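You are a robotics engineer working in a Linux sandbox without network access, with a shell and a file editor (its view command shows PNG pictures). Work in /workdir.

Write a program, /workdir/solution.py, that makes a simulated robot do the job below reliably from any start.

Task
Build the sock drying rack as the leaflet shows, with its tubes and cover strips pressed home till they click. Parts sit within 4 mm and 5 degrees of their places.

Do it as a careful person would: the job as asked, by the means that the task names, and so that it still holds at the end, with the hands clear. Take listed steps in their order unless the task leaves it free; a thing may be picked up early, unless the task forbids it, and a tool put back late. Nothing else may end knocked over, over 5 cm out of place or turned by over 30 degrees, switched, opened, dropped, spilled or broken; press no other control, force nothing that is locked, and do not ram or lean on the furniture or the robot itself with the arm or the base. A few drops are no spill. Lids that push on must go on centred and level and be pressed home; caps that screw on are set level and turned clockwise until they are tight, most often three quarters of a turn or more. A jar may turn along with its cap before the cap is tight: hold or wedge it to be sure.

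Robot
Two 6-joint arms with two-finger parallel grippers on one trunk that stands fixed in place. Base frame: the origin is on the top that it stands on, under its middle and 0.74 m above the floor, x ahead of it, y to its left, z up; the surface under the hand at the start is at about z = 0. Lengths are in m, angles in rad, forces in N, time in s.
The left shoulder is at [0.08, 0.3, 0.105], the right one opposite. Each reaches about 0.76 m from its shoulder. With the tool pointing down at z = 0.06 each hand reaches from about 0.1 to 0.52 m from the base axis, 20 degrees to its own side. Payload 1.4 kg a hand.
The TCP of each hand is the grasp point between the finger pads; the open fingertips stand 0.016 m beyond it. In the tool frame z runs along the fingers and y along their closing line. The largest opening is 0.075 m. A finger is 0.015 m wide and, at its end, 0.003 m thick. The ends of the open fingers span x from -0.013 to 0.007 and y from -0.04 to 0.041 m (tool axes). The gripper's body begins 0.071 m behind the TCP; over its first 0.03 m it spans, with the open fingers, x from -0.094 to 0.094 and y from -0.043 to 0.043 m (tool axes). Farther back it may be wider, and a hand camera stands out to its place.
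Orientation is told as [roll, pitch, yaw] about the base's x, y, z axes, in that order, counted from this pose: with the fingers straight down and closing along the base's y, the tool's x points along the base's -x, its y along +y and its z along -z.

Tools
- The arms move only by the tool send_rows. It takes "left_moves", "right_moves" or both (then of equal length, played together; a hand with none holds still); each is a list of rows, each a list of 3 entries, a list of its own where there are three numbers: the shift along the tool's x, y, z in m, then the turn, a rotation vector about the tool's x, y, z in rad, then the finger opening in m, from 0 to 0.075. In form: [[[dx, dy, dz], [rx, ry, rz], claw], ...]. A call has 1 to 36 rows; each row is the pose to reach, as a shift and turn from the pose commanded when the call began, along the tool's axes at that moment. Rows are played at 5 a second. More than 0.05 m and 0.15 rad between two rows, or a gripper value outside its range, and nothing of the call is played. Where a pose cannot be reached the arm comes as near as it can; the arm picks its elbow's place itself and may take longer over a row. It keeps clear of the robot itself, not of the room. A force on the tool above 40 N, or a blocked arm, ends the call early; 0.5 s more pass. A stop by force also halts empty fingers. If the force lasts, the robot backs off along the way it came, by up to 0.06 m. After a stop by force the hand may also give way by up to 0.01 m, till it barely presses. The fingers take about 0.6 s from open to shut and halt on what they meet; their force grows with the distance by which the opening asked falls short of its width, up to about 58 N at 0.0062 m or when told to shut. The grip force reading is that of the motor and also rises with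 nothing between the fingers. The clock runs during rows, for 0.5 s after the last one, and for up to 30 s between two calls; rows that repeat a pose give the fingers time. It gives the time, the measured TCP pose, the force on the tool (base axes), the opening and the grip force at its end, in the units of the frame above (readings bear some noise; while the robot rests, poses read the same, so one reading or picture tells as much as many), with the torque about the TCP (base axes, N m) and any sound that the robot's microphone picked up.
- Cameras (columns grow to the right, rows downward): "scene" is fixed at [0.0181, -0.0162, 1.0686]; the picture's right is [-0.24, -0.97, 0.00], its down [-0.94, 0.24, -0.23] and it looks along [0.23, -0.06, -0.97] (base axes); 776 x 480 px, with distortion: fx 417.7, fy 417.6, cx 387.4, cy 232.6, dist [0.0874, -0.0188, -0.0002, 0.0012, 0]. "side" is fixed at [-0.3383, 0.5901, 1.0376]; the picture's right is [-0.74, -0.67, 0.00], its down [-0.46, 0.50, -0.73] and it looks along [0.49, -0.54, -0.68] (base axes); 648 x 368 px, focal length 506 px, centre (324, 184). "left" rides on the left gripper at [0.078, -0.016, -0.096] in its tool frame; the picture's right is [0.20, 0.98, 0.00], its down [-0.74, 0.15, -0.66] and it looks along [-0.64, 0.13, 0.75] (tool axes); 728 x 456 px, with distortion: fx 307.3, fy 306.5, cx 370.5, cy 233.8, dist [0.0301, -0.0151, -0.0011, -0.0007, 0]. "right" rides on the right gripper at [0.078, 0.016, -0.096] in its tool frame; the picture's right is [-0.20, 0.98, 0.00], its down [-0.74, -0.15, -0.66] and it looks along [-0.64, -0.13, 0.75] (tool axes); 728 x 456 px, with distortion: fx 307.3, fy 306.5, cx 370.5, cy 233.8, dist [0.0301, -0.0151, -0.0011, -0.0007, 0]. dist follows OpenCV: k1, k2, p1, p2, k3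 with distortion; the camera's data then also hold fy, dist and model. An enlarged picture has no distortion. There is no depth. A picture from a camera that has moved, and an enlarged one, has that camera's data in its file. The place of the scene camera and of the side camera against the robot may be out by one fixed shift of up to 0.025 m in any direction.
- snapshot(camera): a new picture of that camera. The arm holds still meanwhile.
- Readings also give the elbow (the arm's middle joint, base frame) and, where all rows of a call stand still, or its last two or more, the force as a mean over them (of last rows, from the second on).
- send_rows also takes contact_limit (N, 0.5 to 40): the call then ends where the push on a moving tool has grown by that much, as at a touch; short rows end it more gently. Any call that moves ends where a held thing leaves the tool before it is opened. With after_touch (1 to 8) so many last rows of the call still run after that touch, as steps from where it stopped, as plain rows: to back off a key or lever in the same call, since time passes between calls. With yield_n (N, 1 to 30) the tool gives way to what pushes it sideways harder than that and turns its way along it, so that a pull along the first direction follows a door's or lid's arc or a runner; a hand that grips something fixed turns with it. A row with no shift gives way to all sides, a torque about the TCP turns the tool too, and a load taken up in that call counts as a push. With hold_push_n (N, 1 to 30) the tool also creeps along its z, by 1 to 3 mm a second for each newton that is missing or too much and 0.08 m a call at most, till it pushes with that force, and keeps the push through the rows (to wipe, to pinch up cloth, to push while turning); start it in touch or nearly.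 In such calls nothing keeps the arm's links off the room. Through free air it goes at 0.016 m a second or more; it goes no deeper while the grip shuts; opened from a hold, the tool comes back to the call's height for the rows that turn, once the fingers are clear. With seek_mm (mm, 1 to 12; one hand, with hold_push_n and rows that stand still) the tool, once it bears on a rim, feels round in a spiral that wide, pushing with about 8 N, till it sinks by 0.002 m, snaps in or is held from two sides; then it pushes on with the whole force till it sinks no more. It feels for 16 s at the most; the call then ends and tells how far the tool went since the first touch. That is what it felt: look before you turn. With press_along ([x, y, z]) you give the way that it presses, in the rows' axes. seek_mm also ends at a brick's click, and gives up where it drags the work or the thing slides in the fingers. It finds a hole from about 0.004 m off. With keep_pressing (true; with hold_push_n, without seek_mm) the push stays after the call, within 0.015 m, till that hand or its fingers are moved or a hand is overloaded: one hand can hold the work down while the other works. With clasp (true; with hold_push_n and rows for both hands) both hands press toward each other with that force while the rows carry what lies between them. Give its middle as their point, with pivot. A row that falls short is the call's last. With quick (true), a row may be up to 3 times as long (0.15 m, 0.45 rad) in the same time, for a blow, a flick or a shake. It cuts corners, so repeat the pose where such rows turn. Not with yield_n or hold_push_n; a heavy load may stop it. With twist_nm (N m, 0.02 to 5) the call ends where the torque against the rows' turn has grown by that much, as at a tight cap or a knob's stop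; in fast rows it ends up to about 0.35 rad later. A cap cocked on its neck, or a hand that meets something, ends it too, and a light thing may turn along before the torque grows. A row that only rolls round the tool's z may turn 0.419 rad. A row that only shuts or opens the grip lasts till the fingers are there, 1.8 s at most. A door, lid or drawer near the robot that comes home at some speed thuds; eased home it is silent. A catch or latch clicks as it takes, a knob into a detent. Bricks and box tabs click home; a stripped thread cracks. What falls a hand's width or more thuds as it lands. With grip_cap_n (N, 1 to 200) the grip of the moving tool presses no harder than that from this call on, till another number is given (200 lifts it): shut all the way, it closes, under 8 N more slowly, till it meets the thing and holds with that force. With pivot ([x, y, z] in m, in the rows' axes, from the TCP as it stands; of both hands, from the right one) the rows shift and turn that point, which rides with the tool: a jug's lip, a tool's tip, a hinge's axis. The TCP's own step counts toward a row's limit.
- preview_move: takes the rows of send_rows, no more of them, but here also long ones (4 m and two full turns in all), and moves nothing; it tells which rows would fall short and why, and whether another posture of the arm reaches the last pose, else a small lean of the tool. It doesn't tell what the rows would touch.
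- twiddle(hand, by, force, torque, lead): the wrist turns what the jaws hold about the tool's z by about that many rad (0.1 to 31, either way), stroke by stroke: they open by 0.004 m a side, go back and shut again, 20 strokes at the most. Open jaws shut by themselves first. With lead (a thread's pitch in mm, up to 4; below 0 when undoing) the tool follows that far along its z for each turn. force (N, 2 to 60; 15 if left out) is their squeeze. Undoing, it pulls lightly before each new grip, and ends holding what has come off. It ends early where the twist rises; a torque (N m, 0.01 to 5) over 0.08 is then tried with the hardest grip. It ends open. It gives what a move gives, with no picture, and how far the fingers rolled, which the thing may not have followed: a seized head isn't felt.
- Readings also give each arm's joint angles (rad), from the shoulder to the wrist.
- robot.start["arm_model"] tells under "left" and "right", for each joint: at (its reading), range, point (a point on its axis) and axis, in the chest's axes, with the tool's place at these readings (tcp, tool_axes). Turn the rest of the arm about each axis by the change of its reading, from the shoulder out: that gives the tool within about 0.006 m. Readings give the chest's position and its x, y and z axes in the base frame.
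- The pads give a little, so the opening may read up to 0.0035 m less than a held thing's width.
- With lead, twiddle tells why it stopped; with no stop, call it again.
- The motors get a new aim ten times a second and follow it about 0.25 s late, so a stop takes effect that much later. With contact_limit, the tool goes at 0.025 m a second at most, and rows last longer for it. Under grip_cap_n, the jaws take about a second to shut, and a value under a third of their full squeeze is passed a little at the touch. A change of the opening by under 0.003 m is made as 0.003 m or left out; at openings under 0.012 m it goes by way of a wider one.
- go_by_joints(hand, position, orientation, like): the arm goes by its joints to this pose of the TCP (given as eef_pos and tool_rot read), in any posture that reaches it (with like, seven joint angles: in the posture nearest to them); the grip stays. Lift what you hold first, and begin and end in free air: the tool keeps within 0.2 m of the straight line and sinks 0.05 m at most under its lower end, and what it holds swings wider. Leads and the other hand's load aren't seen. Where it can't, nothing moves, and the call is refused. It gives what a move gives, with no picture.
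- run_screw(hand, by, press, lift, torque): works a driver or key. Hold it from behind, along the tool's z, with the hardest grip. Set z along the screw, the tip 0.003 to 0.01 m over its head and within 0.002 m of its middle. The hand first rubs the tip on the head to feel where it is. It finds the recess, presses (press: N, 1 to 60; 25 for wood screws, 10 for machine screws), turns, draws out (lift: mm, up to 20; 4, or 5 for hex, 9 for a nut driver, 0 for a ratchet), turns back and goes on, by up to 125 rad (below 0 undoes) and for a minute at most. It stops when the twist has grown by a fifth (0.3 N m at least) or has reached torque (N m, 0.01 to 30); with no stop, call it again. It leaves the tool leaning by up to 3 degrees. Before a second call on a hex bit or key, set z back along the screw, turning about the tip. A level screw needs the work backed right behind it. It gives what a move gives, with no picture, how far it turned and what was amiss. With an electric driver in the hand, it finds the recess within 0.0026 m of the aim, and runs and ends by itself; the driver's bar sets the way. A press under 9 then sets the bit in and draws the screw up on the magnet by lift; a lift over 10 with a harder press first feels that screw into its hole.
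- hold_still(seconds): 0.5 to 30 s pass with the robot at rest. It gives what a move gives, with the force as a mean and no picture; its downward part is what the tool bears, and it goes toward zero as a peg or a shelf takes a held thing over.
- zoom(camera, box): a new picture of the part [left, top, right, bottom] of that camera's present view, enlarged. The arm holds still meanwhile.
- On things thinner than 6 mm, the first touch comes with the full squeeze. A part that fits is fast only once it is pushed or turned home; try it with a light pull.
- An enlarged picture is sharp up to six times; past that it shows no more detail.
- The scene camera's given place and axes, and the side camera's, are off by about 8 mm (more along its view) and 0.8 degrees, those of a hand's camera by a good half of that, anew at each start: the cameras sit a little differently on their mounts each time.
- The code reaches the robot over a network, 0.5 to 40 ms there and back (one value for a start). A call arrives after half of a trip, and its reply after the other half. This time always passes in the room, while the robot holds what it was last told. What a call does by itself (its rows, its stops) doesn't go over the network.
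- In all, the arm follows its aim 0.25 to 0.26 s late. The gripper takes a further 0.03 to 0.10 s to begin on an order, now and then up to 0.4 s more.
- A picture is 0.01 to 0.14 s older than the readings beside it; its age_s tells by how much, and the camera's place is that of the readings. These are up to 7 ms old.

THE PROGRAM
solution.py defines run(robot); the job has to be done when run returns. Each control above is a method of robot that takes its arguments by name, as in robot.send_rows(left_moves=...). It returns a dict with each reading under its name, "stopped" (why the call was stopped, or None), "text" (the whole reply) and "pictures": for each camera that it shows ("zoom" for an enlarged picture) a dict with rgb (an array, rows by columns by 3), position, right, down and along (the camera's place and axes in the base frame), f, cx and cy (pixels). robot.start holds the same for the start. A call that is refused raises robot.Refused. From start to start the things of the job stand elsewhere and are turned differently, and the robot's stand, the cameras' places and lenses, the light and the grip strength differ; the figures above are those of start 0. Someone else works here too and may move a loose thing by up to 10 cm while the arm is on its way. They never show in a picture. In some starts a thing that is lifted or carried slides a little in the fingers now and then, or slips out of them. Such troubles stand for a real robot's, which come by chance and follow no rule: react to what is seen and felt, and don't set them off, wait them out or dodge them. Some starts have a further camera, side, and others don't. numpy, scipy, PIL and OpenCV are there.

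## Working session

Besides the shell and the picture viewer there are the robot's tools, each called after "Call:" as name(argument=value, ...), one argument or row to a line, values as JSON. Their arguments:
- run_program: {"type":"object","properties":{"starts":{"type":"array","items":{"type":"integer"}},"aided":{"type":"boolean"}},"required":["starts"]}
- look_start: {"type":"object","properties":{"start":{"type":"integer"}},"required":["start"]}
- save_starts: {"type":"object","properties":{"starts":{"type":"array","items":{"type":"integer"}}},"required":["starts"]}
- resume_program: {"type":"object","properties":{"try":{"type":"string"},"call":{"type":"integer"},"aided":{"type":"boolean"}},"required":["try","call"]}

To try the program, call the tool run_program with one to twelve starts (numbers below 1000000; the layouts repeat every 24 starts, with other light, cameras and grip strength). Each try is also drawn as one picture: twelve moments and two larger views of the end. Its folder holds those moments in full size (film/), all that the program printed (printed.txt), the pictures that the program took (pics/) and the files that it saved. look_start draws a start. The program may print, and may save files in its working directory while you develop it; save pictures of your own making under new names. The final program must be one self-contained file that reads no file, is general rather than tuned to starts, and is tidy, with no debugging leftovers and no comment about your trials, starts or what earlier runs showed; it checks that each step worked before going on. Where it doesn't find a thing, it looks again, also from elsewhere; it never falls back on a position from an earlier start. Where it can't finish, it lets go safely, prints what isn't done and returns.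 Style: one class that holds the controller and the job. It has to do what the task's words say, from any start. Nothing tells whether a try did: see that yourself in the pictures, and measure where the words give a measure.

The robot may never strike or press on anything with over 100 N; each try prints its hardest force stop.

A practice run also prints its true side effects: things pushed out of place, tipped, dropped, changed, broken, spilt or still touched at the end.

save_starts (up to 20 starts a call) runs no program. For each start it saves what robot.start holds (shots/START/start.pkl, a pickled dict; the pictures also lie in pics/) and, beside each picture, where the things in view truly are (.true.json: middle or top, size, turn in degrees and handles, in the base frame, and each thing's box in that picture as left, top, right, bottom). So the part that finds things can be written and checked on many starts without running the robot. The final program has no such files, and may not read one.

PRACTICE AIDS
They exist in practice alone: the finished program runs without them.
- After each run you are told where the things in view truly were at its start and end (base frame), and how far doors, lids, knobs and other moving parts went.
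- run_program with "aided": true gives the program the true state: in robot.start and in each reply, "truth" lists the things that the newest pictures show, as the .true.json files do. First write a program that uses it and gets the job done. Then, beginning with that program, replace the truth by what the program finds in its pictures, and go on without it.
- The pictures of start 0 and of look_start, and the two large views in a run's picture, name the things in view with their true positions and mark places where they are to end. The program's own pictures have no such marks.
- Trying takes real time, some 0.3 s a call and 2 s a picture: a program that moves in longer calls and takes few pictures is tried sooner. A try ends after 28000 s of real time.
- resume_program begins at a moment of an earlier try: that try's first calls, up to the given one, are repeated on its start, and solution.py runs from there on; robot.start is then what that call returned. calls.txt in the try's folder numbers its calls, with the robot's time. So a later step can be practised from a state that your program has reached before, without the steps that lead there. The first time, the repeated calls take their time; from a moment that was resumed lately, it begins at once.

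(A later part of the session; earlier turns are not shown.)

```bash
cd /workdir && cat src/kin.py src/shapes.py
```

```text
"""Builds the sock drying rack: four tubes, two rails, six rods and two cover strips, in that order.

All poses are found by fitting edge models of the parts to the pictures. The same fits
calibrate the cameras and the arms, whose readings alone are too coarse for the push fits.
"""

import itertools
from types import SimpleNamespace

import cv2
import numpy as np
from scipy.optimize import least_squares, linear_sum_assignment
from scipy.spatial import ConvexHull
from scipy.spatial.transform import Rotation

# ---------------------------------------------------------------- poses

EX, EY, UP = np.eye(3)
TOOL_DOWN = np.diag([-1.0, 1.0, -1.0, 1.0])


def unit(v):
    v = np.asarray(v, float)
    return v / np.maximum(np.linalg.norm(v, axis=-1, keepdims=True), 1e-12)


def shifted(offset):
    offset = np.asarray(offset, float)
    T = np.tile(np.eye(4), offset.shape[:-1] + (1, 1))
    T[..., :3, 3] = offset
    return T


def turned(axis, angle):
    """Rotation about coordinate axis 0, 1 or 2, for one angle or an array of them."""
    i, j = (axis + 1) % 3, (axis + 2) % 3
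    T = np.tile(np.eye(4), np.shape(angle) + (1, 1))
    T[..., i, i] = T[..., j, j] = np.cos(angle)
    T[..., j, i] = np.sin(angle)
    T[..., i, j] = -T[..., j, i]
    return T


def inv(T):
    return np.linalg.inv(T)


def apply(T, points):
    return np.asarray(points, float) @ T[:3, :3].T + T[:3, 3]


def twist(T):
    """Shift and rotation vector of a pose, or of an array of poses."""
    return np.concatenate([T[..., :3, 3], Rotation.from_matrix(T[..., :3, :3]).as_rotvec()], -1)


def untwist(v):
    T = shifted(v[..., :3])
    T[..., :3, :3] = Rotation.from_rotvec(v[..., 3:]).as_matrix()
    return T


def spread(shift, turn):
    """Standard deviations of a pose, from millimetres and degrees along its own axes."""
    return np.r_[np.broadcast_to(shift, 3) * 1e-3, np.radians(np.broadcast_to(turn, 3))]


def read_pose(reply, hand):
    turn = Rotation.from_euler("xyz", reply[hand + "_tool_rot"]).as_rotvec()
    return untwist(np.r_[reply[hand + "_eef_pos"], turn]) @ TOOL_DOWN


def camera_pose(picture):
    T = shifted(picture["position"])
    T[:3, :3] = np.array([picture["right"], picture["down"], picture["along"]]).T
    return untwist(twist(T))


# ---------------------------------------------------------------- arm model

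ARM_FOOT = {"left": (0.06, 0.3, 0.105), "right": (0.06, -0.3, 0.105)}
JOINT_AXES = (2, 1, 1, 1, 0, 2)  # yaw, shoulder, elbow, wrist pitch, wrist side, roll
JOINT_PLACES = ((0, 0, 0), (0.02, 0, 0), (0, 0, 0.264), (-0.06, 0, 0.245), (0, 0, 0.0741), (0, 0, 0))
TCP_OFFSET = np.array([0.044, 0.0, 0.1661])
Q_LOW = np.array([-2.58, -1.0, 0.4, -1.532, -1.35, -2.055])
Q_HIGH = np.array([2.58, 2.05, 3.0, 1.532, 1.35, 2.055])
FRICTION = np.array([0.008, 0.018, 0.02, 0.02, 0.02, 0.015])  # rad by which a joint stops short
STIFFNESS = np.array([80.0, 80.0, 80.0, 10.0, 10.0, 10.0])  # N m per rad
MASSES = ((1, 1.47, (0, 0, 0.13)), (2, 0.98, (-0.054, 0, 0.12)), (4, 0.85, (0, 0, -0.01)), (5, 0.6, (0, 0, 0.07)))


def link_frames(q):
    """The frames of the six links and of the tool, relative to the arm's foot."""
    q = np.asarray(q, float)
    frames, T = [], np.eye(4)
    for i, (axis, place) in enumerate(zip(JOINT_AXES, JOINT_PLACES)):
        joint = turned(axis, q[..., i])
        joint[..., :3, 3] = place
        T = T @ joint
        frames.append(T)
    return np.stack(frames + [T @ shifted(TCP_OFFSET)], -3)


def joint_angles(T):
    """The posture for tool poses given relative to the arm's foot; NaN where out of reach."""
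    wrist = T[..., :3, 3] - T[..., :3, :3] @ TCP_OFFSET
    yaw = np.arctan2(wrist[..., 1], wrist[..., 0])
    L = turned(2, -yaw) @ T
    pitch = np.arctan2(L[..., 0, 2], L[..., 2, 2]) % (2 * np.pi)
    out = np.hypot(wrist[..., 0], wrist[..., 1]) - 0.02 - 0.0741 * np.sin(pitch)
    high = wrist[..., 2] - 0.0741 * np.cos(pitch)
    upper, fore = 0.264, np.hypot(0.245, 0.06)
    cosine = (out ** 2 + high ** 2 - upper ** 2 - fore ** 2) / (2 * upper * fore)
    bend = np.where(np.abs(cosine) <= 1, np.arccos(np.clip(cosine, -1, 1)), np.nan)
    shoulder = np.arctan2(out, high) - np.arctan2(fore * np.sin(bend), upper + fore * cosine)
    elbow = bend + np.arctan2(0.06, 0.245)
    return np.stack([yaw, shoulder, elbow, pitch - shoulder - elbow,
                     -np.arcsin(np.clip(L[..., 1, 2], -1, 1)), np.arctan2(L[..., 1, 0], L[..., 1, 1])], -1)


def joint_torques(frames, point, force):
    """What a force at a point asks of each joint."""
    axes = np.stack([frames[..., i, :3, axis] for i, axis in enumerate(JOINT_AXES)], -2)
    return np.sum(axes * np.cross(point[..., None, :] - frames[..., :6, :3, 3], force), -1)


def gravity_torques(q):
    frames = link_frames(q)
    return sum(joint_torques(frames, frames[..., link, :3, :] @ np.r_[centre, 1], -9.81 * mass * UP)
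               * (np.arange(6) <= link) for link, mass, centre in MASSES)


def headroom(q):
    """How far postures are from the nearest joint limit; negative beyond it."""
    return np.nan_to_num(np.minimum(q - Q_LOW, Q_HIGH - q).min(-1), nan=-1.0)


# An arm's errors: joint offsets, sag per N m of gravity, pose of its foot, pose of its tool.
ERROR_MEAN = np.r_[np.zeros(6), 0, 0.001, 0.001, 0.006, 0.006, 0, np.zeros(12)]
ERROR_SPREAD = np.r_[0.012, 0.015, 0.02, 0.03, 0.035, 0.05, 1e-4, 0.001, 0.0015, 0.005, 0.006, 1e-4,
                     spread((20, 20, 3), (0.5, 0.8, 1.2)), spread(1.2, 0.3)]


def true_frames(hand, errors, q):
    """Where the links and the tool really are for motor angles q."""
    offsets, sag, foot, tool = errors.reshape(4, 6)
    frames = shifted(ARM_FOOT[hand]) @ untwist(foot) @ link_frames(q + offsets + sag * gravity_torques(q))
    frames[..., 6, :, :] = frames[..., 6, :, :] @ untwist(tool)
    return frames


def motor_angles(hand, errors, T):
    """The motor angles that really bring the tool to T."""
    offsets, sag, foot, tool = errors.reshape(4, 6)
    q = joint_angles(inv(shifted(ARM_FOOT[hand]) @ untwist(foot)) @ T @ inv(untwist(tool))) - offsets
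    return q - sag * gravity_torques(q)


def fit_arm_errors(hand, sightings):
    """The errors that best explain where the tool was seen in various postures."""
    q, seen, covariance = (np.array(column) for column in zip(*sightings))
    whiten = inv(np.linalg.cholesky(covariance + np.diag(spread(0.5, 0.12) ** 2)))

    def misfit(x):
        model = true_frames(hand, ERROR_MEAN + x * ERROR_SPREAD, q)[:, 6]
        off = np.einsum("nij,nj->ni", whiten, twist(inv(seen) @ model))
        return np.r_[(off / (1 + np.sum(off ** 2, 1, keepdims=True) / 20) ** 0.3).ravel(), x]

    return ERROR_MEAN + least_squares(misfit, np.zeros(24), ftol=1e-4, max_nfev=30).x * ERROR_SPREAD


# ---------------------------------------------------------------- shapes of the parts

SOCKET_X, SOCKET_Y, SOCKET_TOP, TRAY_FLOOR = 0.112, 0.076, 0.0333, 0.006
TUBE_R, TUBE_LENGTH = 0.008, 0.16
HALF_BAR, HALF_WIDTH, PEG_X, STRIP_TOP = 0.1075, 0.010, 0.0991, 0.0098
RAIL_UNDER, RAIL_NOTCH, RAIL_TOP, PEG_TOP = 0.0168, 0.0278, 0.039, 0.046
ROD_R, HALF_ROD = 0.005, 0.1312
NOTCHES = (np.arange(6) - 2.5) * 0.034
HOLDER_SLOTS = (np.arange(4) - 1.5) * 0.06
SOCKETS = list(itertools.product((-SOCKET_X, SOCKET_X), (-SOCKET_Y, SOCKET_Y)))
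TEAL, YELLOW, WHITE, WOOD, DARK, GREY, STEEL, UNSEEN = range(8)


def ring(centre, axis, radius, count):
    """Points of a circle and its tangents there."""
    axis = unit(axis)
    u = unit(np.cross(axis, np.eye(3)[np.argmin(np.abs(axis))]))
    angle = np.arange(count)[:, None] * 2 * np.pi / count
    spokes = np.cos(angle) * u + np.sin(angle) * np.cross(axis, u)
    return np.asarray(centre) + radius * spokes, np.cross(axis, spokes)


def along(a, b, spacing):
    """Evenly spread points between two ends."""
    a, b = np.asarray(a, float), np.asarray(b, float)
    count = max(1, round(np.linalg.norm(b - a) / spacing))
    return a + (np.arange(count)[:, None] + 0.5) / count * (b - a)


def edge(points, tangents, colour, radius=0.0):
    """Edge samples; with a radius they lie on the outline of a cylinder round these points."""
    rows = np.c_[points, np.broadcast_to(tangents, points.shape), np.tile([radius, colour], (len(points), 1))]
    return [("edges", rows)]


def line(a, b, colour, spacing=0.004, radius=0.0):
    return edge(along(a, b, spacing), unit(np.subtract(b, a)), colour, radius)


def circle(centre, axis, radius, colour, count=16):
    return edge(*ring(centre, axis, radius, count), colour)


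def hull(corners, colour=UNSEEN):
    """A convex solid, which hides what is behind it."""
    corners = np.asarray(corners, float)
    centre = (corners.min(0) + corners.max(0)) / 2
    return [("solids", SimpleNamespace(planes=np.unique(ConvexHull(corners).equations.round(6), axis=0),
                                       centre=centre, radius=np.linalg.norm(corners - centre, axis=1).max(),
                                       colour=colour))]


def corners_of(low, high):
    return np.array(list(itertools.product(*zip(low, high))), float)


def box(low, high, colour, spacing):
    corners = corners_of(low, high)
    return sum((line(a, b, colour, spacing) for a, b in itertools.combinations(corners, 2)
                if np.count_nonzero(a != b) == 1), hull(corners, colour))


def cylinder(a, b, radius, colour, spacing=0.004, rims=(0, 1), count=16):
    axis = np.subtract(b, a)
    pieces = hull(np.vstack([ring(end, axis, radius, 14)[0] for end in (a, b)]), colour)
    pieces += line(a, b, colour, spacing, radius) + line(a, b, colour, spacing, -radius)
    return sum((circle((a, b)[end], axis, radius, colour, count) for end in rims), pieces)


def bulk(low, high, radius=0.0):
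    """A box, grown by a radius, that the arms keep clear of."""
    return [("bulk", np.r_[np.add(low, high) / 2, np.abs(np.subtract(high, low)) / 2, radius])]


def make_shape(pieces):
    def every(name):
        return [value for key, value in pieces if key == name]
    return SimpleNamespace(edges=np.vstack(every("edges") + [np.zeros((0, 8))]), solids=every("solids"),
                           bulk=np.reshape(every("bulk"), (-1, 7)))


def base_shape():
    pieces = hull(corners_of((-0.14, -0.105, 0), (0.14, 0.105, TRAY_FLOOR)))
    pieces += bulk((-0.14, -0.105, 0), (0.14, 0.105, TRAY_FLOOR))
    for s in (-1, 1):
        for rim in (((s * 0.136, -0.1, 0), (s * 0.14, 0.1, 0.016)), ((-0.135, s * 0.101, 0), (0.135, s * 0.105, 0.016))):
            pieces += hull(corners_of(*rim)) + bulk(*rim)
    for x, y in SOCKETS:
        pieces += cylinder((x, y, TRAY_FLOOR), (x, y, SOCKET_TOP), 0.014, TEAL, 0.003, count=32)
        pieces += bulk((x - 0.01, y - 0.01, 0), (x + 0.01, y + 0.01, SOCKET_TOP - 0.004), 0.004)
    return make_shape(pieces)


def tube_shape():
    pieces = cylinder((0, 0, 0.0015), (0, 0, TUBE_LENGTH - 0.0015), TUBE_R, STEEL, 0.003, rims=())
    for z in (0, TUBE_LENGTH):
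        pieces += circle((0, 0, z), UP, TUBE_R - 0.0012, STEEL)
    return make_shape(pieces + bulk((0, 0, 0.006), (0, 0, TUBE_LENGTH - 0.006), TUBE_R))


def rail_shape():
    pieces = hull(corners_of((-HALF_BAR, -HALF_WIDTH, RAIL_UNDER), (HALF_BAR, HALF_WIDTH, RAIL_NOTCH)), TEAL)
    pieces += bulk((-HALF_BAR, -HALF_WIDTH, RAIL_UNDER), (HALF_BAR, HALF_WIDTH, RAIL_TOP))
    outline, bevel, half_notch = [], 0.0018, 0.0056
    for a, b in zip(np.r_[-HALF_BAR, NOTCHES + half_notch], np.r_[NOTCHES - half_notch, HALF_BAR]):
        tooth = [(a, RAIL_NOTCH), (a, RAIL_TOP - bevel), (a + bevel, RAIL_TOP),
                 (b - bevel, RAIL_TOP), (b, RAIL_TOP - bevel), (b, RAIL_NOTCH)]
        pieces += hull([(x, y, z) for x, z in tooth for y in (-HALF_WIDTH, HALF_WIDTH)], TEAL)
        outline += tooth
    outline[0], outline[-1] = (-HALF_BAR, RAIL_UNDER), (HALF_BAR, RAIL_UNDER)
    for (x0, z0), (x1, z1) in zip(outline, outline[1:] + outline[:1]):
        pieces += line((x0, -HALF_WIDTH, z0), (x0, HALF_WIDTH, z0), TEAL, 0.007)
        if np.hypot(x1 - x0, z1 - z0) > 2 * bevel:
            pieces += sum((line((x0, y, z0), (x1, y, z1), TEAL) for y in (-HALF_WIDTH, HALF_WIDTH)), [])
    for s in (-1, 1):
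        pieces += cylinder((s * SOCKET_Y, 0, 0), (s * SOCKET_Y, 0, RAIL_UNDER), 0.0135, TEAL, count=24)
        pieces += bulk((s * SOCKET_Y - 0.012, -0.012, 0), (s * SOCKET_Y + 0.012, 0.012, RAIL_UNDER))
        pieces += cylinder((s * PEG_X, 0, RAIL_TOP), (s * PEG_X, 0, PEG_TOP), 0.0028, TEAL, rims=(1,), count=10)
        pieces += bulk((s * PEG_X, 0, RAIL_TOP), (s * PEG_X, 0, PEG_TOP - 0.002), 0.003)
    return make_shape(pieces)


def rod_shape():
    neck = HALF_ROD - 0.0064
    pieces = cylinder((-neck, 0, 0), (neck, 0, 0), ROD_R, WHITE, 0.008, rims=())
    for s in (-1, 1):
        pieces += cylinder((s * neck, 0, 0), (s * HALF_ROD, 0, 0), 0.0072, WHITE, 0.003)
    return make_shape(pieces + bulk((-neck, 0, 0), (neck, 0, 0), ROD_R))


def strip_shape():
    ends = (-HALF_BAR, -HALF_WIDTH, 0), (HALF_BAR, HALF_WIDTH, STRIP_TOP)
    pieces = box(*ends, YELLOW, 0.003) + bulk(*ends)
    for s in (-1, 1):
        pieces += circle((s * PEG_X, 0, STRIP_TOP), UP, 0.0035, YELLOW)
    return make_shape(pieces)


def holder_shape():
    ends = (-0.115, -0.03, 0), (0.115, 0.03, 0.032)
    return make_shape(box(*ends, WOOD, 0.006) + bulk(*ends))


def rest_shape():
    pieces = bulk((-0.08, -0.1075, 0), (0.08, 0.1075, 0.008))
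    return make_shape(sum((bulk((s * 0.055, -0.1075, 0), (s * 0.075, 0.1075, 0.025)) for s in (-1, 1)), pieces))


def leaflet_shape():
    """The leaflet leans back from its lower edge, which lies along x; its back is toward +y."""
    return make_shape(sum((bulk((-0.22, 0.5 * z, 0), (0.22, 0.2, z + 0.045)) for z in np.arange(0, 0.26, 0.045)), []))


def fixtures_shape():
    """The arms' feet, the camera's pole and the wall."""
    pieces = bulk((-0.01, 0, 0), (-0.01, 0, 1.5), 0.04) + bulk((-0.01, 0, 0), (-0.01, 0, 0.02), 0.06)
    for x, y, z in ARM_FOOT.values():
        pieces += bulk((x, y, 0), (x + 0.02, y, z), 0.048) + bulk((x - 0.038, y - 0.1, 0), (x + 0.038, y + 0.1, 0.02))
    return make_shape(pieces + bulk((0.76, -2, 0), (1, 2, 2)))


def finger_shape(side):
    """A finger, in the tool's frame when the hand is shut."""
    outline = np.array([(-43.3, 0.9, -31.7), (-15.5, -0.9, -0.9), (-3.4, -0.9, 12.7), (6.5, -0.8, 13),
                        (7.5, 1.6, 12.9), (7.7, 6.3, -14.1), (8, 20.9, -50)])
    waist = [(8, 0.3, -14), (-27.3, -0.1, -14), (-26, 5, -14), outline[5]]
    root = [(9, 3, -60), (8, 21, -60), (-66, 2.5, -57), (-66, 20, -57), outline[0], outline[6]]
    heel = [(x, y, z) for y in (4, 22) for x, z in ((-48, -36), (-96, -52), (-96, -60), (-48, -60))]
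    scale = np.array([1, side, 1]) * 1e-3
    pieces = sum((hull(np.array(part) * scale, DARK) for part in ([*outline[1:5], *waist], waist + root, heel)), [])
    return make_shape(sum((line(a * scale, b * scale, DARK, 0.0025) for a, b in zip(outline, outline[1:])), pieces))


def link_shapes(eye):
    """What hides the view on each link of an arm, and on its tool with the camera at `eye`."""
    extents = {0: [((-0.04, -0.04, -0.105), (0.05, 0.04, 0.04))],
               1: [((-0.035, -0.04, 0), (0.035, 0.04, 0.3))],
               2: [((-0.095, -0.05, -0.04), (0.035, 0.05, 0.08)), ((-0.09, -0.036, 0.08), (-0.03, 0.036, 0.28))],
               3: [((-0.08, -0.036, -0.03), (0.035, 0.036, 0.11))],
               6: [((-0.096, -0.048, -0.088), (0.008, 0.048, -0.06)), ((-0.092, -0.032, -0.2), (-0.012, 0.032, -0.088)),
                   ((-0.02, eye[1] - 0.008, -0.125), (0.07, eye[1] + 0.008, -0.108)),
                   (eye + (-0.01, -0.016, -0.03), eye + (0.028, 0.016, 0.008))]}
    return {link: make_shape(sum((hull(corners_of(*ends)) for ends in boxes), [])) for link, boxes in extents.items()}


SHAPES = {"base": base_shape(), "tube": tube_shape(), "rail": rail_shape(), "rod": rod_shape(),
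          "strip": strip_shape(), "holder": holder_shape(), "rest": rest_shape(), "leaflet": leaflet_shape(),
          "fixtures": fixtures_shape()}
SERIALS = itertools.count()


def make_thing(kind, local, parent=None, play=None, shape=None):
    """Something rigid, placed in its parent's frame; `play` tells how far that may be wrong."""
    return SimpleNamespace(serial=next(SERIALS), kind=kind, local=local, parent=parent, play=play,
                           shape=shape or SHAPES.get(kind), seat=None, clicks=0)


def where(thing):
    return thing.local if thing.parent is None else where(thing.parent) @ thing.local


def put(thing, world_pose, parent, play):
    thing.local = world_pose.copy() if parent is None else inv(where(parent)) @ world_pose
    thing.parent, thing.play = parent, play


def lineage(thing):
    return [thing] + (lineage(thing.parent) if thing.parent else [])


def bounds(thing, margin=0.0):
    rows = thing.shape.bulk
    reach = rows[:, 3:6] + rows[:, 6:] + margin
    return (rows[:, :3] - reach).min(0), (rows[:, :3] + reach).max(0)


def extent(things, margin=0.0):
    """World points that enclose the things."""
    return np.vstack([apply(where(thing), corners_of(*bounds(thing, margin))) for thing in things])


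def covers(thing, point):
    """Whether a point lies within a thing's outline, seen along the thing's z."""
    return np.all(np.abs(apply(inv(where(thing)), point))[:2] < bounds(thing, 0.004)[1][:2])


def make_kit():
    """All the things of the job, not yet placed."""
    base, rest, holder = (make_thing(kind, np.eye(4)) for kind in ("base", "rest", "holder"))
    return ([base] + [make_thing(kind, np.eye(4)) for kind in ("rail", "rail", "strip", "strip")] + [rest, holder]
            + [make_thing("rod", shifted((0, y, 0.023)), rest) for y in NOTCHES]
            + [make_thing("tube", shifted((x, 0, 0.005)), holder) for x in HOLDER_SLOTS])


def make_seats(base):
    """The places of all parts on the base, in the leaflet's order."""
    rail_z = TRAY_FLOOR + TUBE_LENGTH - 0.016
    across = turned(2, np.pi / 2)
    poses = {"tube": [shifted((x, y, TRAY_FLOOR)) for x, y in SOCKETS],
             "rail": [shifted((x, 0, rail_z)) @ across for x in (-SOCKET_X, SOCKET_X)],
             "rod": [shifted((0, y, rail_z + RAIL_NOTCH + ROD_R)) for y in NOTCHES],
             "strip": [shifted((x, 0, rail_z + RAIL_TOP)) @ across for x in (-SOCKET_X, SOCKET_X)]}
    return {kind: [make_thing("seat", pose, base) for pose in poses[kind]] for kind in poses}


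def make_arm(hand, start):
    """What is known of an arm: its posture, its calibration and the things that ride on it."""
    eye = inv(read_pose(start, hand)) @ camera_pose(start["pictures"][hand])
    links = {i: make_thing("link", np.eye(4), shape=shape) for i, shape in link_shapes(eye[:3, 3]).items()}
    tool = links[6]
    arm = SimpleNamespace(hand=hand, links=links, tool=tool, camera=make_thing(hand, eye, tool, spread(3, 0.4)),
                          fingers=[make_thing("finger", np.eye(4), tool, shape=finger_shape(side)) for side in (-1, 1)],
                          grip=make_thing("grip", np.eye(4), tool), errors=ERROR_MEAN, bias=np.eye(4), sightings=[],
                          load=None, opening=0.075)
    read_arm(arm, start)
    arm.command = arm.q
    return arm


def read_arm(arm, reply):
    arm.q = joint_angles(inv(shifted(ARM_FOOT[arm.hand])) @ read_pose(reply, arm.hand))
    arm.gap = reply[arm.hand + "_finger_gap"]
    frames = true_frames(arm.hand, arm.errors, arm.q)
    for i, link in arm.links.items():
        link.local = frames[i]
    arm.tool.local = frames[6] @ arm.bias
    for side, finger in zip((-1, 1), arm.fingers):
        finger.local = shifted(side * arm.gap / 2 * EY)
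```

```bash
cd /workdir && cat src/main.py
```

```text
# ---------------------------------------------------------------- the job

BAR_PATTERNS = {"base": (GREY, 0.01, 0.28, 0.21), "rail": (TEAL, 0.03, 0.215, 0.022),
                "strip": (YELLOW, 0.008, 0.215, 0.02), "rest": (WHITE, 0.024, 0.262, 0.009, NOTCHES),
                "holder": (WOOD, 0.022, 0.23, 0.062), "rod": (WHITE, 0.01, 0.262, 0.009),
                "tube": (GREY, 0.008, 0.16, 0.014)}
LYING = {"rod": shifted(0.007 * UP), "tube": shifted((-TUBE_LENGTH / 2, 0, TUBE_R)) @ turned(1, np.pi / 2)}
PARKING_YAWS = (2.3, 1.1, 0.0)
SHAKE = FRICTION * (1, 1, -1, 1, 1, 1)
IN_HAND = spread((2, 0.4, 2), (0.6, 2, 0.6))
CLICKS = {"tube": 1, "rail": 0, "rod": 0, "strip": 1}


def play_of(thing, shift, turn):
    """How a resting thing may differ from where it is believed to be, given its looseness sideways."""
    if thing.kind == "tube":
        return spread((shift / 2, shift / 2, 0.3), (1, 1, 0.01))
    if thing.kind == "rod":
        return spread((2 * shift, shift, 0.3), (0.01, 0.1, turn))
    if thing.parent:
        return spread((shift, shift, 0.3), (0.3, 0.1, turn))
    return spread((shift, shift, 0.05), (0.02, 0.02, turn))


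class RackBuilder:
    """Looks at the kit, calibrates the arms on it and puts the parts in one after the other."""

    def __init__(self, robot):
        self.robot = robot
        self.rng = np.random.default_rng(0)
        self.arms = [make_arm(hand, robot.start) for hand in ARM_FOOT]
        self.scene = make_thing("scene", camera_pose(robot.start["pictures"]["scene"]), play=spread((8, 8, 20), 0.8))
        for camera in [self.scene] + [arm.camera for arm in self.arms]:
            camera.table = table_colour(robot.start["pictures"][camera.kind])
            camera.view = make_view(robot.start["pictures"][camera.kind], camera)
        self.kit = make_kit()
        self.base = self.kit[0]
        self.seats = make_seats(self.base)
        self.things = [make_thing("fixtures", np.eye(4))]  # all whose place is known
        self.clicks = 0

    # ------------------------------------------------------------ moving

    def hear(self, reply):
        for arm in self.arms:
            read_arm(arm, reply)
        self.clicks += sum(line.count("snap") + line.count("click")
                           for line in reply["text"].splitlines() if line.startswith("heard"))
        return reply

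    def play(self, arm, postures, opening=None):
        """Sends the arm through the postures, one a row."""
        arm.opening = arm.opening if opening is None else opening
        if headroom(np.array(postures)).min() < -0.2:
            raise RuntimeError("a pose is out of reach")
        for first in range(0, len(postures), 36):
            batch = np.clip(postures[first:first + 36], Q_LOW, Q_HIGH)
            moves = twist(inv(link_frames(arm.command)[6]) @ link_frames(batch)[:, 6])
            rows = [[move[:3].tolist(), move[3:].tolist(), float(arm.opening)] for move in moves]
            reply = self.hear(self.robot.send_rows(**{arm.hand + "_moves": rows}))
            arm.command = arm.q if reply["stopped"] else batch[-1]
            if reply["stopped"]:
                raise RuntimeError(reply["stopped"])
        return reply

    def settle(self, arm, q, tries=1):
        """Shakes the joints out of their friction, ever less, so that they come to rest at q."""
        for attempt in range(tries):
            swings = [q + SHAKE * size * (-1) ** i for i, size in enumerate(np.linspace(1.6, 0.7, 8))]
            self.play(arm, paced(arm.command, q) + list(np.repeat(swings, 2, axis=0)) + [q])
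            arm.command = q + 0.6 * (arm.q - q)
            miss = twist(inv(link_frames(q)[6]) @ link_frames(arm.q)[6])
            if np.linalg.norm(miss / spread(1.5, 0.6)) < 1:
                break

    def glide(self, arm, T, step=0.012, within=np.inf):
        """Moves the tool straight to T, each joint's aim leading by its friction."""
        here = where(arm.tool)
        move = twist(inv(here) @ T)
        count = 2 + int(max(np.linalg.norm(move[:3]) / step, np.linalg.norm(move[3:]) / 0.06))
        path = easy_posture(arm, here @ untwist(np.outer(np.linspace(0, 1, count + 1)[1:], move)))
        lead = FRICTION * np.tanh(np.diff([arm.q, *path], axis=0) * count / 0.004)
        reply = self.play(arm, list(path + lead) + [path[-1] + lead[-1]])
        for _ in range(3):
            if np.linalg.norm((where(arm.tool) - T)[:3, 3]) > within:
                reply = self.play(arm, [arm.command + 0.8 * (path[-1] - arm.q)] * 2)
        return reply

    def other(self, arm):
        return self.arms[arm is self.arms[0]]

    def obstacles(self, arm, but=None):
        return obstacles_of([t for t in self.things if t is not arm.load and t is not but], self.other(arm))

    def space_for(self, arm):
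        """A function that gives the arm's clearance in any postures, with what it holds now."""
        obstacles = self.obstacles(arm)
        load = arm.load and load_beads(arm.load.kind, self.grasp_of(arm))
        return lambda q: clearance(arm, q, arm.gap if arm.load else arm.opening, load, obstacles)

    def travel(self, arm, goal):
        """Goes to a posture by a way that keeps clear of everything."""
        route = headroom(goal) > 0 and find_route(arm.q, goal, self.space_for(arm), self.rng)
        if not route:
            raise RuntimeError("there is no free way for the arm")
        route[0] = arm.command
        self.play(arm, sum((paced(a, b, 0.03 if arm.load else 0.04) for a, b in zip(route, route[1:])), []) + [goal] * 2)

    def park(self, arm, yaw=PARKING_YAWS[0]):
        goal = np.array([yaw * np.sign(ARM_FOOT[arm.hand][1]), -0.3, 1.2, 1.3, 0, 0])
        if span(arm.command, goal) > 0.01:
            self.travel(arm, goal)

    def rise(self, arm):
        """Takes the hand straight up, above everything on the table."""
        self.glide(arm, shifted(max(0.3 - where(arm.tool)[2, 3], 0) * UP) @ where(arm.tool), 0.015)

    # ------------------------------------------------------------ looking

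    def snapshot(self, camera):
        camera.view = make_view(self.robot.snapshot(camera=camera.kind)["pictures"][camera.kind], camera)
        return camera.view

    def close_up(self, things, margin=0.015):
        """An enlarged view of some things from above."""
        pixels, size = project(self.scene.view, extent(things, margin))[0], self.scene.view.size
        half = np.clip((np.ptp(pixels, axis=0) / size).max(), 1 / 6, 1) * size / 2
        middle = np.clip((pixels.min(0) + pixels.max(0)) / 2, half, size - half)
        box = np.clip([middle - half, middle + half], 0, size).ravel().tolist()
        return make_view(self.robot.zoom(camera="scene", box=box)["pictures"]["zoom"], self.scene)

    def occluders(self):
        return self.things + [thing for arm in self.arms for thing in [*arm.links.values(), *arm.fingers]]

    def of_kind(self, *kinds):
        return [thing for thing in self.things if thing.kind in kinds]

    def group_of(self, carrier):
        """A thing with all that it carries."""
        return [thing for thing in self.kit if carrier in lineage(thing)]

    def lose(self, thing):
        """Forgets where a thing is."""
        group = self.group_of(thing)
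        self.things = [other for other in self.things if other not in group]
        put(thing, where(thing), None, None)
        thing.seat, thing.clicks = None, 0

    def locate(self, thing):
        """Looks for a thing from above, and returns the close-up that shows it."""
        group, first = self.group_of(thing), len(self.things) == 1
        for score, x, y, heading in match_bars(self.scene.view, *BAR_PATTERNS[thing.kind]):
            rivals = self.of_kind(thing.kind, "rest" if thing.kind == "holder" else None)
            if score < 0.25 or any(covers(other, (x, y, 0)) for other in rivals):
                continue
            thing.local = shifted((x, y, 0)) @ turned(2, heading) @ LYING.get(thing.kind, np.eye(4))
            for part in group:
                part.play = play_of(part, 3, 1.5) if part is thing else play_of(part, 0.5, 0.3)
            view, free = self.close_up(group, 0.03), group + [self.scene] * first
            unfitted = [part.local for part in free]
            if thing.kind in ("rail", "strip", "holder"):
                align([view], group, thing, motions(x=35, y=12, yaw=18 if thing.kind == "holder" else 5), group)
            fit = fit_edges([view], group, free, self.occluders() + group, 12)
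            share, count = support(fit)
            if share > 0.65 and count > 40 and (first or np.diag(covariance_of(fit, thing))[:2].max() < 1e-6):
                self.things += group
                return view
            for part, local in zip(free, unfitted):
                part.local = local
        return None

    def missing(self):
        return [thing for thing in self.kit if thing.parent is None and thing not in self.things]

    def survey(self):
        """Finds all things whose place is unknown; the first time, this also corrects the scene camera's pose."""
        for yaw in PARKING_YAWS:
            if not self.missing():
                break
            for arm in self.arms:
                self.park(arm, yaw)
            self.snapshot(self.scene)
            views = [view for view in map(self.locate, self.missing()) if view]
            if self.of_kind("base") and not self.of_kind("leaflet"):
                fit_edges(views, self.things, self.things[1:] + [self.scene], self.occluders(), 12)
                self.things.append(make_thing("leaflet", leaflet_pose(self.scene.view, where(self.base)[:3, 3])))

    def inspect(self):
        """Checks from above that all things are where they are believed to be, and finds those that are not."""
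        for arm in self.arms:
            self.park(arm)
        self.base.play = play_of(self.base, 0.01, 0.01)
        glance = fit_edges([self.snapshot(self.scene)], self.things, [self.base], self.occluders(), 2)
        for carrier in [thing for thing in self.kit if thing.parent is None and thing in self.things]:
            group = self.group_of(carrier)
            if carrier is self.base or any(self.gone(glance, [thing]) for thing in group):
                free = [thing for thing in group if not thing.clicks]
                for thing in free:
                    thing.play = play_of(thing, 2, 1) if thing is carrier else play_of(thing, 1, 0.5)
                fit = fit_edges([self.close_up(group)], group, free, self.occluders())
                for thing in [carrier] if self.gone(fit, group) else [t for t in group if t.parent and self.gone(fit, [t])]:
                    self.lose(thing)
        self.survey()

    def gone(self, fit, things):
        """Whether the things should show in a fit's pictures but do so in none."""
        shares = [share for share, count in (support(fit, things, view.camera) for view in fit.views) if count > 20]
        return bool(shares) and max(shares) < 0.5

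    def look(self, arm, loose=(), above=None):
        """Fits the tool and the loose things to the hand's picture, and to a close-up from above of some things."""
        views = [self.snapshot(arm.camera)] + ([self.close_up(above)] if above else [])
        known = min(len(arm.sightings), 5)
        arm.tool.play = spread((12, 7, 5, 4, 3, 2)[known], (3.5, 2, 1.2, 0.9, 0.7, 0.5)[known])
        arm.grip.play = IN_HAND
        marks = self.things if known > 2 or loose else self.of_kind("base", "rail", "strip")
        free = [arm.tool, *loose] + [arm.grip] * bool(arm.load)
        fit = fit_edges(views, marks, free, self.occluders(), 9 if known > 3 else 14)
        share, count = support(fit, [t for t in self.things if t is not arm.load], arm.camera)
        covariance = covariance_of(fit, arm.tool)
        if share > 0.65 and count > 40 and np.all(np.diag(covariance) < (0.4 * arm.tool.play) ** 2):
            arm.sightings.append((arm.q, where(arm.tool), covariance))
            arm.errors = fit_arm_errors(arm.hand, arm.sightings)
        reckoned = true_frames(arm.hand, arm.errors, arm.q)[6]
        arm.bias = inv(reckoned) @ where(arm.tool) if share > 0.5 else np.eye(4)
        arm.tool.local = reckoned @ arm.bias
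        return fit

    def viewpoints(self, arm, points, least, distance):
        """Free postures in which the hand's camera sees at least so many of the points within that distance."""
        q = self.rng.uniform((-1.7, -0.7, 0.7, 0.7, -0.7, -1.9), (1.7, 1.0, 2.4, 1.45, 0.7, 1.9), (8000, 6))
        eyes = true_frames(arm.hand, arm.errors, q)[:, 6] @ arm.camera.local
        x, y, z = np.moveaxis((points - eyes[:, None, :3, 3]) @ eyes[:, :3, :3], -1, 0)
        seen = (np.abs(x) < z) & (y > -0.62 * z) & (y < 0.5 * np.abs(x) - 0.15 * z) & (x * x + y * y + z * z < distance ** 2)
        q = q[(seen.sum(1) >= least) & (eyes[:, 2, 3] > 0.15)][:400]
        return q[self.space_for(arm)(q) > 0.06] if len(q) else q

    def calibrate(self, arm):
        """Learns where the camera sits on the hand, then the arm's errors from views of the kit."""
        fit_edges([arm.camera.view], arm.fingers, [arm.camera], arm.fingers, 12)
        marks = [apply(where(self.base), (x, y, SOCKET_TOP)) for x, y in SOCKETS]
        marks += [where(rail)[:3, 3] for rail in self.of_kind("rail")]
        choices = self.viewpoints(arm, np.array(marks), 4, 0.5)
        for _ in range(min(10, len(choices))):
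            novelty = np.min([span(choices, q) for q, _, _ in arm.sightings] or [-span(choices, choices.mean(0))], 0)
            self.travel(arm, choices[novelty.argmax()])
            choices = np.delete(choices, novelty.argmax(), 0)
            self.look(arm)
            if len(arm.sightings) == 5:
                break
        self.park(arm)

    # ------------------------------------------------------------ handling parts

    def choose(self, kind):
        """The next part of a kind to put in: with which arm, by which grasp, and where."""
        how = HANDLING[kind]
        parts = [part for part in self.of_kind(kind) if not part.seat]
        seats = [seat for seat in self.seats[kind] if not any(part.seat is seat for part in self.things)]
        if not parts:
            raise RuntimeError(f"a {kind} is nowhere to be seen")
        costs = []
        for arm in self.arms:
            take = [best_visits(arm, kind, where(part), how.grasps, self.obstacles(arm, part))[0] for part in parts]
            give = [best_visits(arm, kind, where(seat), how.grasps, self.obstacles(arm))[0] for seat in seats]
            costs.append(np.array(take)[:, None] + give + how.awkward)
        costs = np.minimum(np.moveaxis(costs, 0, 2), 1e3)
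        i, j = min(zip(*linear_sum_assignment(costs.min((2, 3)))), key=lambda pair: costs[pair].min())
        side, grasp = np.unravel_index(costs[i, j].argmin(), costs.shape[2:])
        return self.arms[side], parts[i], how.grasps[grasp], seats[j]

    def best_turn(self, arm, part, pose, grasp):
        cost, turn = best_visits(arm, part.kind, pose, grasp[None], self.obstacles(arm, part))
        if np.isinf(cost[0]):
            raise RuntimeError("the place is out of reach")
        return turn[0]

    def grasp_of(self, arm):
        return inv(where(arm.load)) @ where(arm.tool)

    def pick(self, arm, part, grasp):
        how = HANDLING[part.kind]
        hold = self.best_turn(arm, part, where(part), grasp) @ grasp
        arm.opening = how.opening
        ready = easy_posture(arm, stations(part.kind, where(part) @ hold)[0])
        self.travel(arm, ready)
        self.settle(arm, ready)
        part.play = play_of(part, 2, 1)
        if self.gone(self.look(arm, [part], [part]), [part]):
            raise RuntimeError(f"the {part.kind} is no longer where it was")
        self.glide(arm, where(part) @ hold, within=0.002)
        slip = twist(inv(where(part) @ hold) @ where(arm.tool))
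        self.play(arm, [arm.q] * 3, 0)
        if not -0.004 < arm.gap - how.width < 0.003:
            raise RuntimeError(f"the fingers missed the {part.kind}")
        arm.grip.local = np.eye(4)
        put(part, where(arm.tool) @ inv(hold @ untwist(slip * (1, 0, 1, 0, 1, 0))), arm.grip, None)
        arm.load = part
        self.glide(arm, stations(part.kind, where(arm.tool))[3])

    def misplacement(self, part, pose):
        """How far the part's mating ends are from where they would be in a pose."""
        ends = HANDLING[part.kind].ends
        return apply(where(part), ends) - apply(pose, ends)

    def line_up(self, arm, part, seat, turn):
        """Brings the held part to hover exactly over its seat."""
        rack = self.group_of(self.base) + [part]
        self.look(arm, [], rack)
        for attempt in range(6):
            hover = shifted((HANDLING[part.kind].depth + HOVER) * UP) @ where(seat) @ turn
            self.settle(arm, posture(arm, hover @ self.grasp_of(arm)))
            self.look(arm, [], rack)
            off = np.linalg.norm(self.misplacement(part, where(seat) @ turn)[:, :2], axis=1).max()
            if off < (0.0008 if part.kind == "strip" else 0.0013) + 0.0001 * attempt:
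                break

    def press(self, arm, T, point, force):
        q = posture(arm, T)
        aim = q + press_offset(arm, q, point, -force * UP)
        return self.play(arm, paced(arm.command, aim, 0.008) + [aim] * 2)

    def press_home(self, arm, part, T, point):
        """Presses ever harder till it clicks, then eases off."""
        before = self.clicks
        for force in (14, 22, 29, 35):
            self.press(arm, T, point, force)
            if self.clicks > before:
                break
        self.play(arm, paced(arm.command, posture(arm, T), 0.015))
        part.clicks += self.clicks - before

    def place(self, arm, part, seat):
        how = HANDLING[part.kind]
        turn = self.best_turn(arm, part, where(seat), self.grasp_of(arm))
        self.travel(arm, easy_posture(arm, stations(part.kind, where(seat) @ turn @ self.grasp_of(arm))[3]))
        for _ in range(3):
            self.line_up(arm, part, seat, turn)
            T = where(seat) @ turn @ self.grasp_of(arm)
            self.glide(arm, T, 0.006)
            self.press(arm, T, T[:3, 3], 6)
            if self.misplacement(part, where(seat) @ turn)[:, 2].mean() < 0.6 * how.depth:
                break
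            self.glide(arm, stations(part.kind, T)[3])
        else:
            raise RuntimeError(f"the {part.kind} does not go in")
        if part.kind == "tube":
            self.press_home(arm, part, T, where(seat)[:3, 3])
        self.play(arm, paced(arm.command, arm.q, 0.015))
        self.play(arm, [arm.q] * 2, how.opening)
        upright = min(how.alike, key=lambda alike: np.abs(alike - turn).sum())
        put(part, where(seat) @ upright, self.base, spread(1.5, 1))
        arm.load, part.seat = None, seat
        self.glide(arm, stations(part.kind, where(arm.tool))[0])
        self.look(arm, [] if part.clicks else [part], self.group_of(self.base))
        if part.kind == "rail":
            cover = self.seats["strip"][self.seats["rail"].index(seat)]
            put(cover, where(part) @ shifted(RAIL_TOP * UP), part, None)

    def press_strip(self, strip):
        how = HANDLING["spot"]
        for x in (-0.08, 0.08):
            spot = shifted(apply(where(strip.seat), (x, 0, STRIP_TOP)))
            visits = [best_visits(arm, "spot", spot, how.grasps, self.obstacles(arm, strip)) for arm in self.arms]
            side, grasp = np.unravel_index(np.argmin([cost + how.awkward for cost, _ in visits]), (2, len(how.grasps)))
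            arm, T = self.arms[side], spot @ visits[side][1][grasp] @ how.grasps[grasp]
            self.park(self.other(arm))
            arm.opening = 0
            self.travel(arm, easy_posture(arm, stations("spot", T)[3]))
            self.look(arm)
            self.settle(arm, posture(arm, stations("spot", T)[2]), 3)
            self.glide(arm, T, 0.006)
            self.press_home(arm, strip, T, spot[:3, 3])
            self.glide(arm, stations("spot", T)[3])
            self.look(arm, [strip], self.group_of(self.base))

    def recover(self):
        """After a mishap: takes the hands out of the work."""
        for arm in self.arms:
            if arm.load and arm.gap < 0.004:
                self.lose(arm.load)
                arm.load = None
            if where(arm.tool)[2, 3] < 0.25:
                self.play(arm, [arm.q] * 2, None if arm.load else 0.03)
                self.rise(arm)

    def unfinished(self, kind):
        return [part for part in self.kit if part.kind == kind and not part.seat]

    def build(self):
        for arm in self.arms:
            self.rise(arm)
        self.survey()
        for arm in self.arms:
            self.calibrate(arm)
        mishaps = 0
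        for kind in self.seats:
            while self.unfinished(kind) and mishaps < 3:
                self.inspect()
                try:
                    arm, part, grasp, seat = self.choose(kind)
                    self.pick(arm, part, grasp)
                    self.place(arm, part, seat)
                    if kind == "strip":
                        self.press_strip(part)
                except RuntimeError as trouble:
                    print(trouble)
                    mishaps += 1
                    self.recover()
                    if any(arm.load for arm in self.arms):
                        return
        self.inspect()


def run(robot):
    RackBuilder(robot).build()
```

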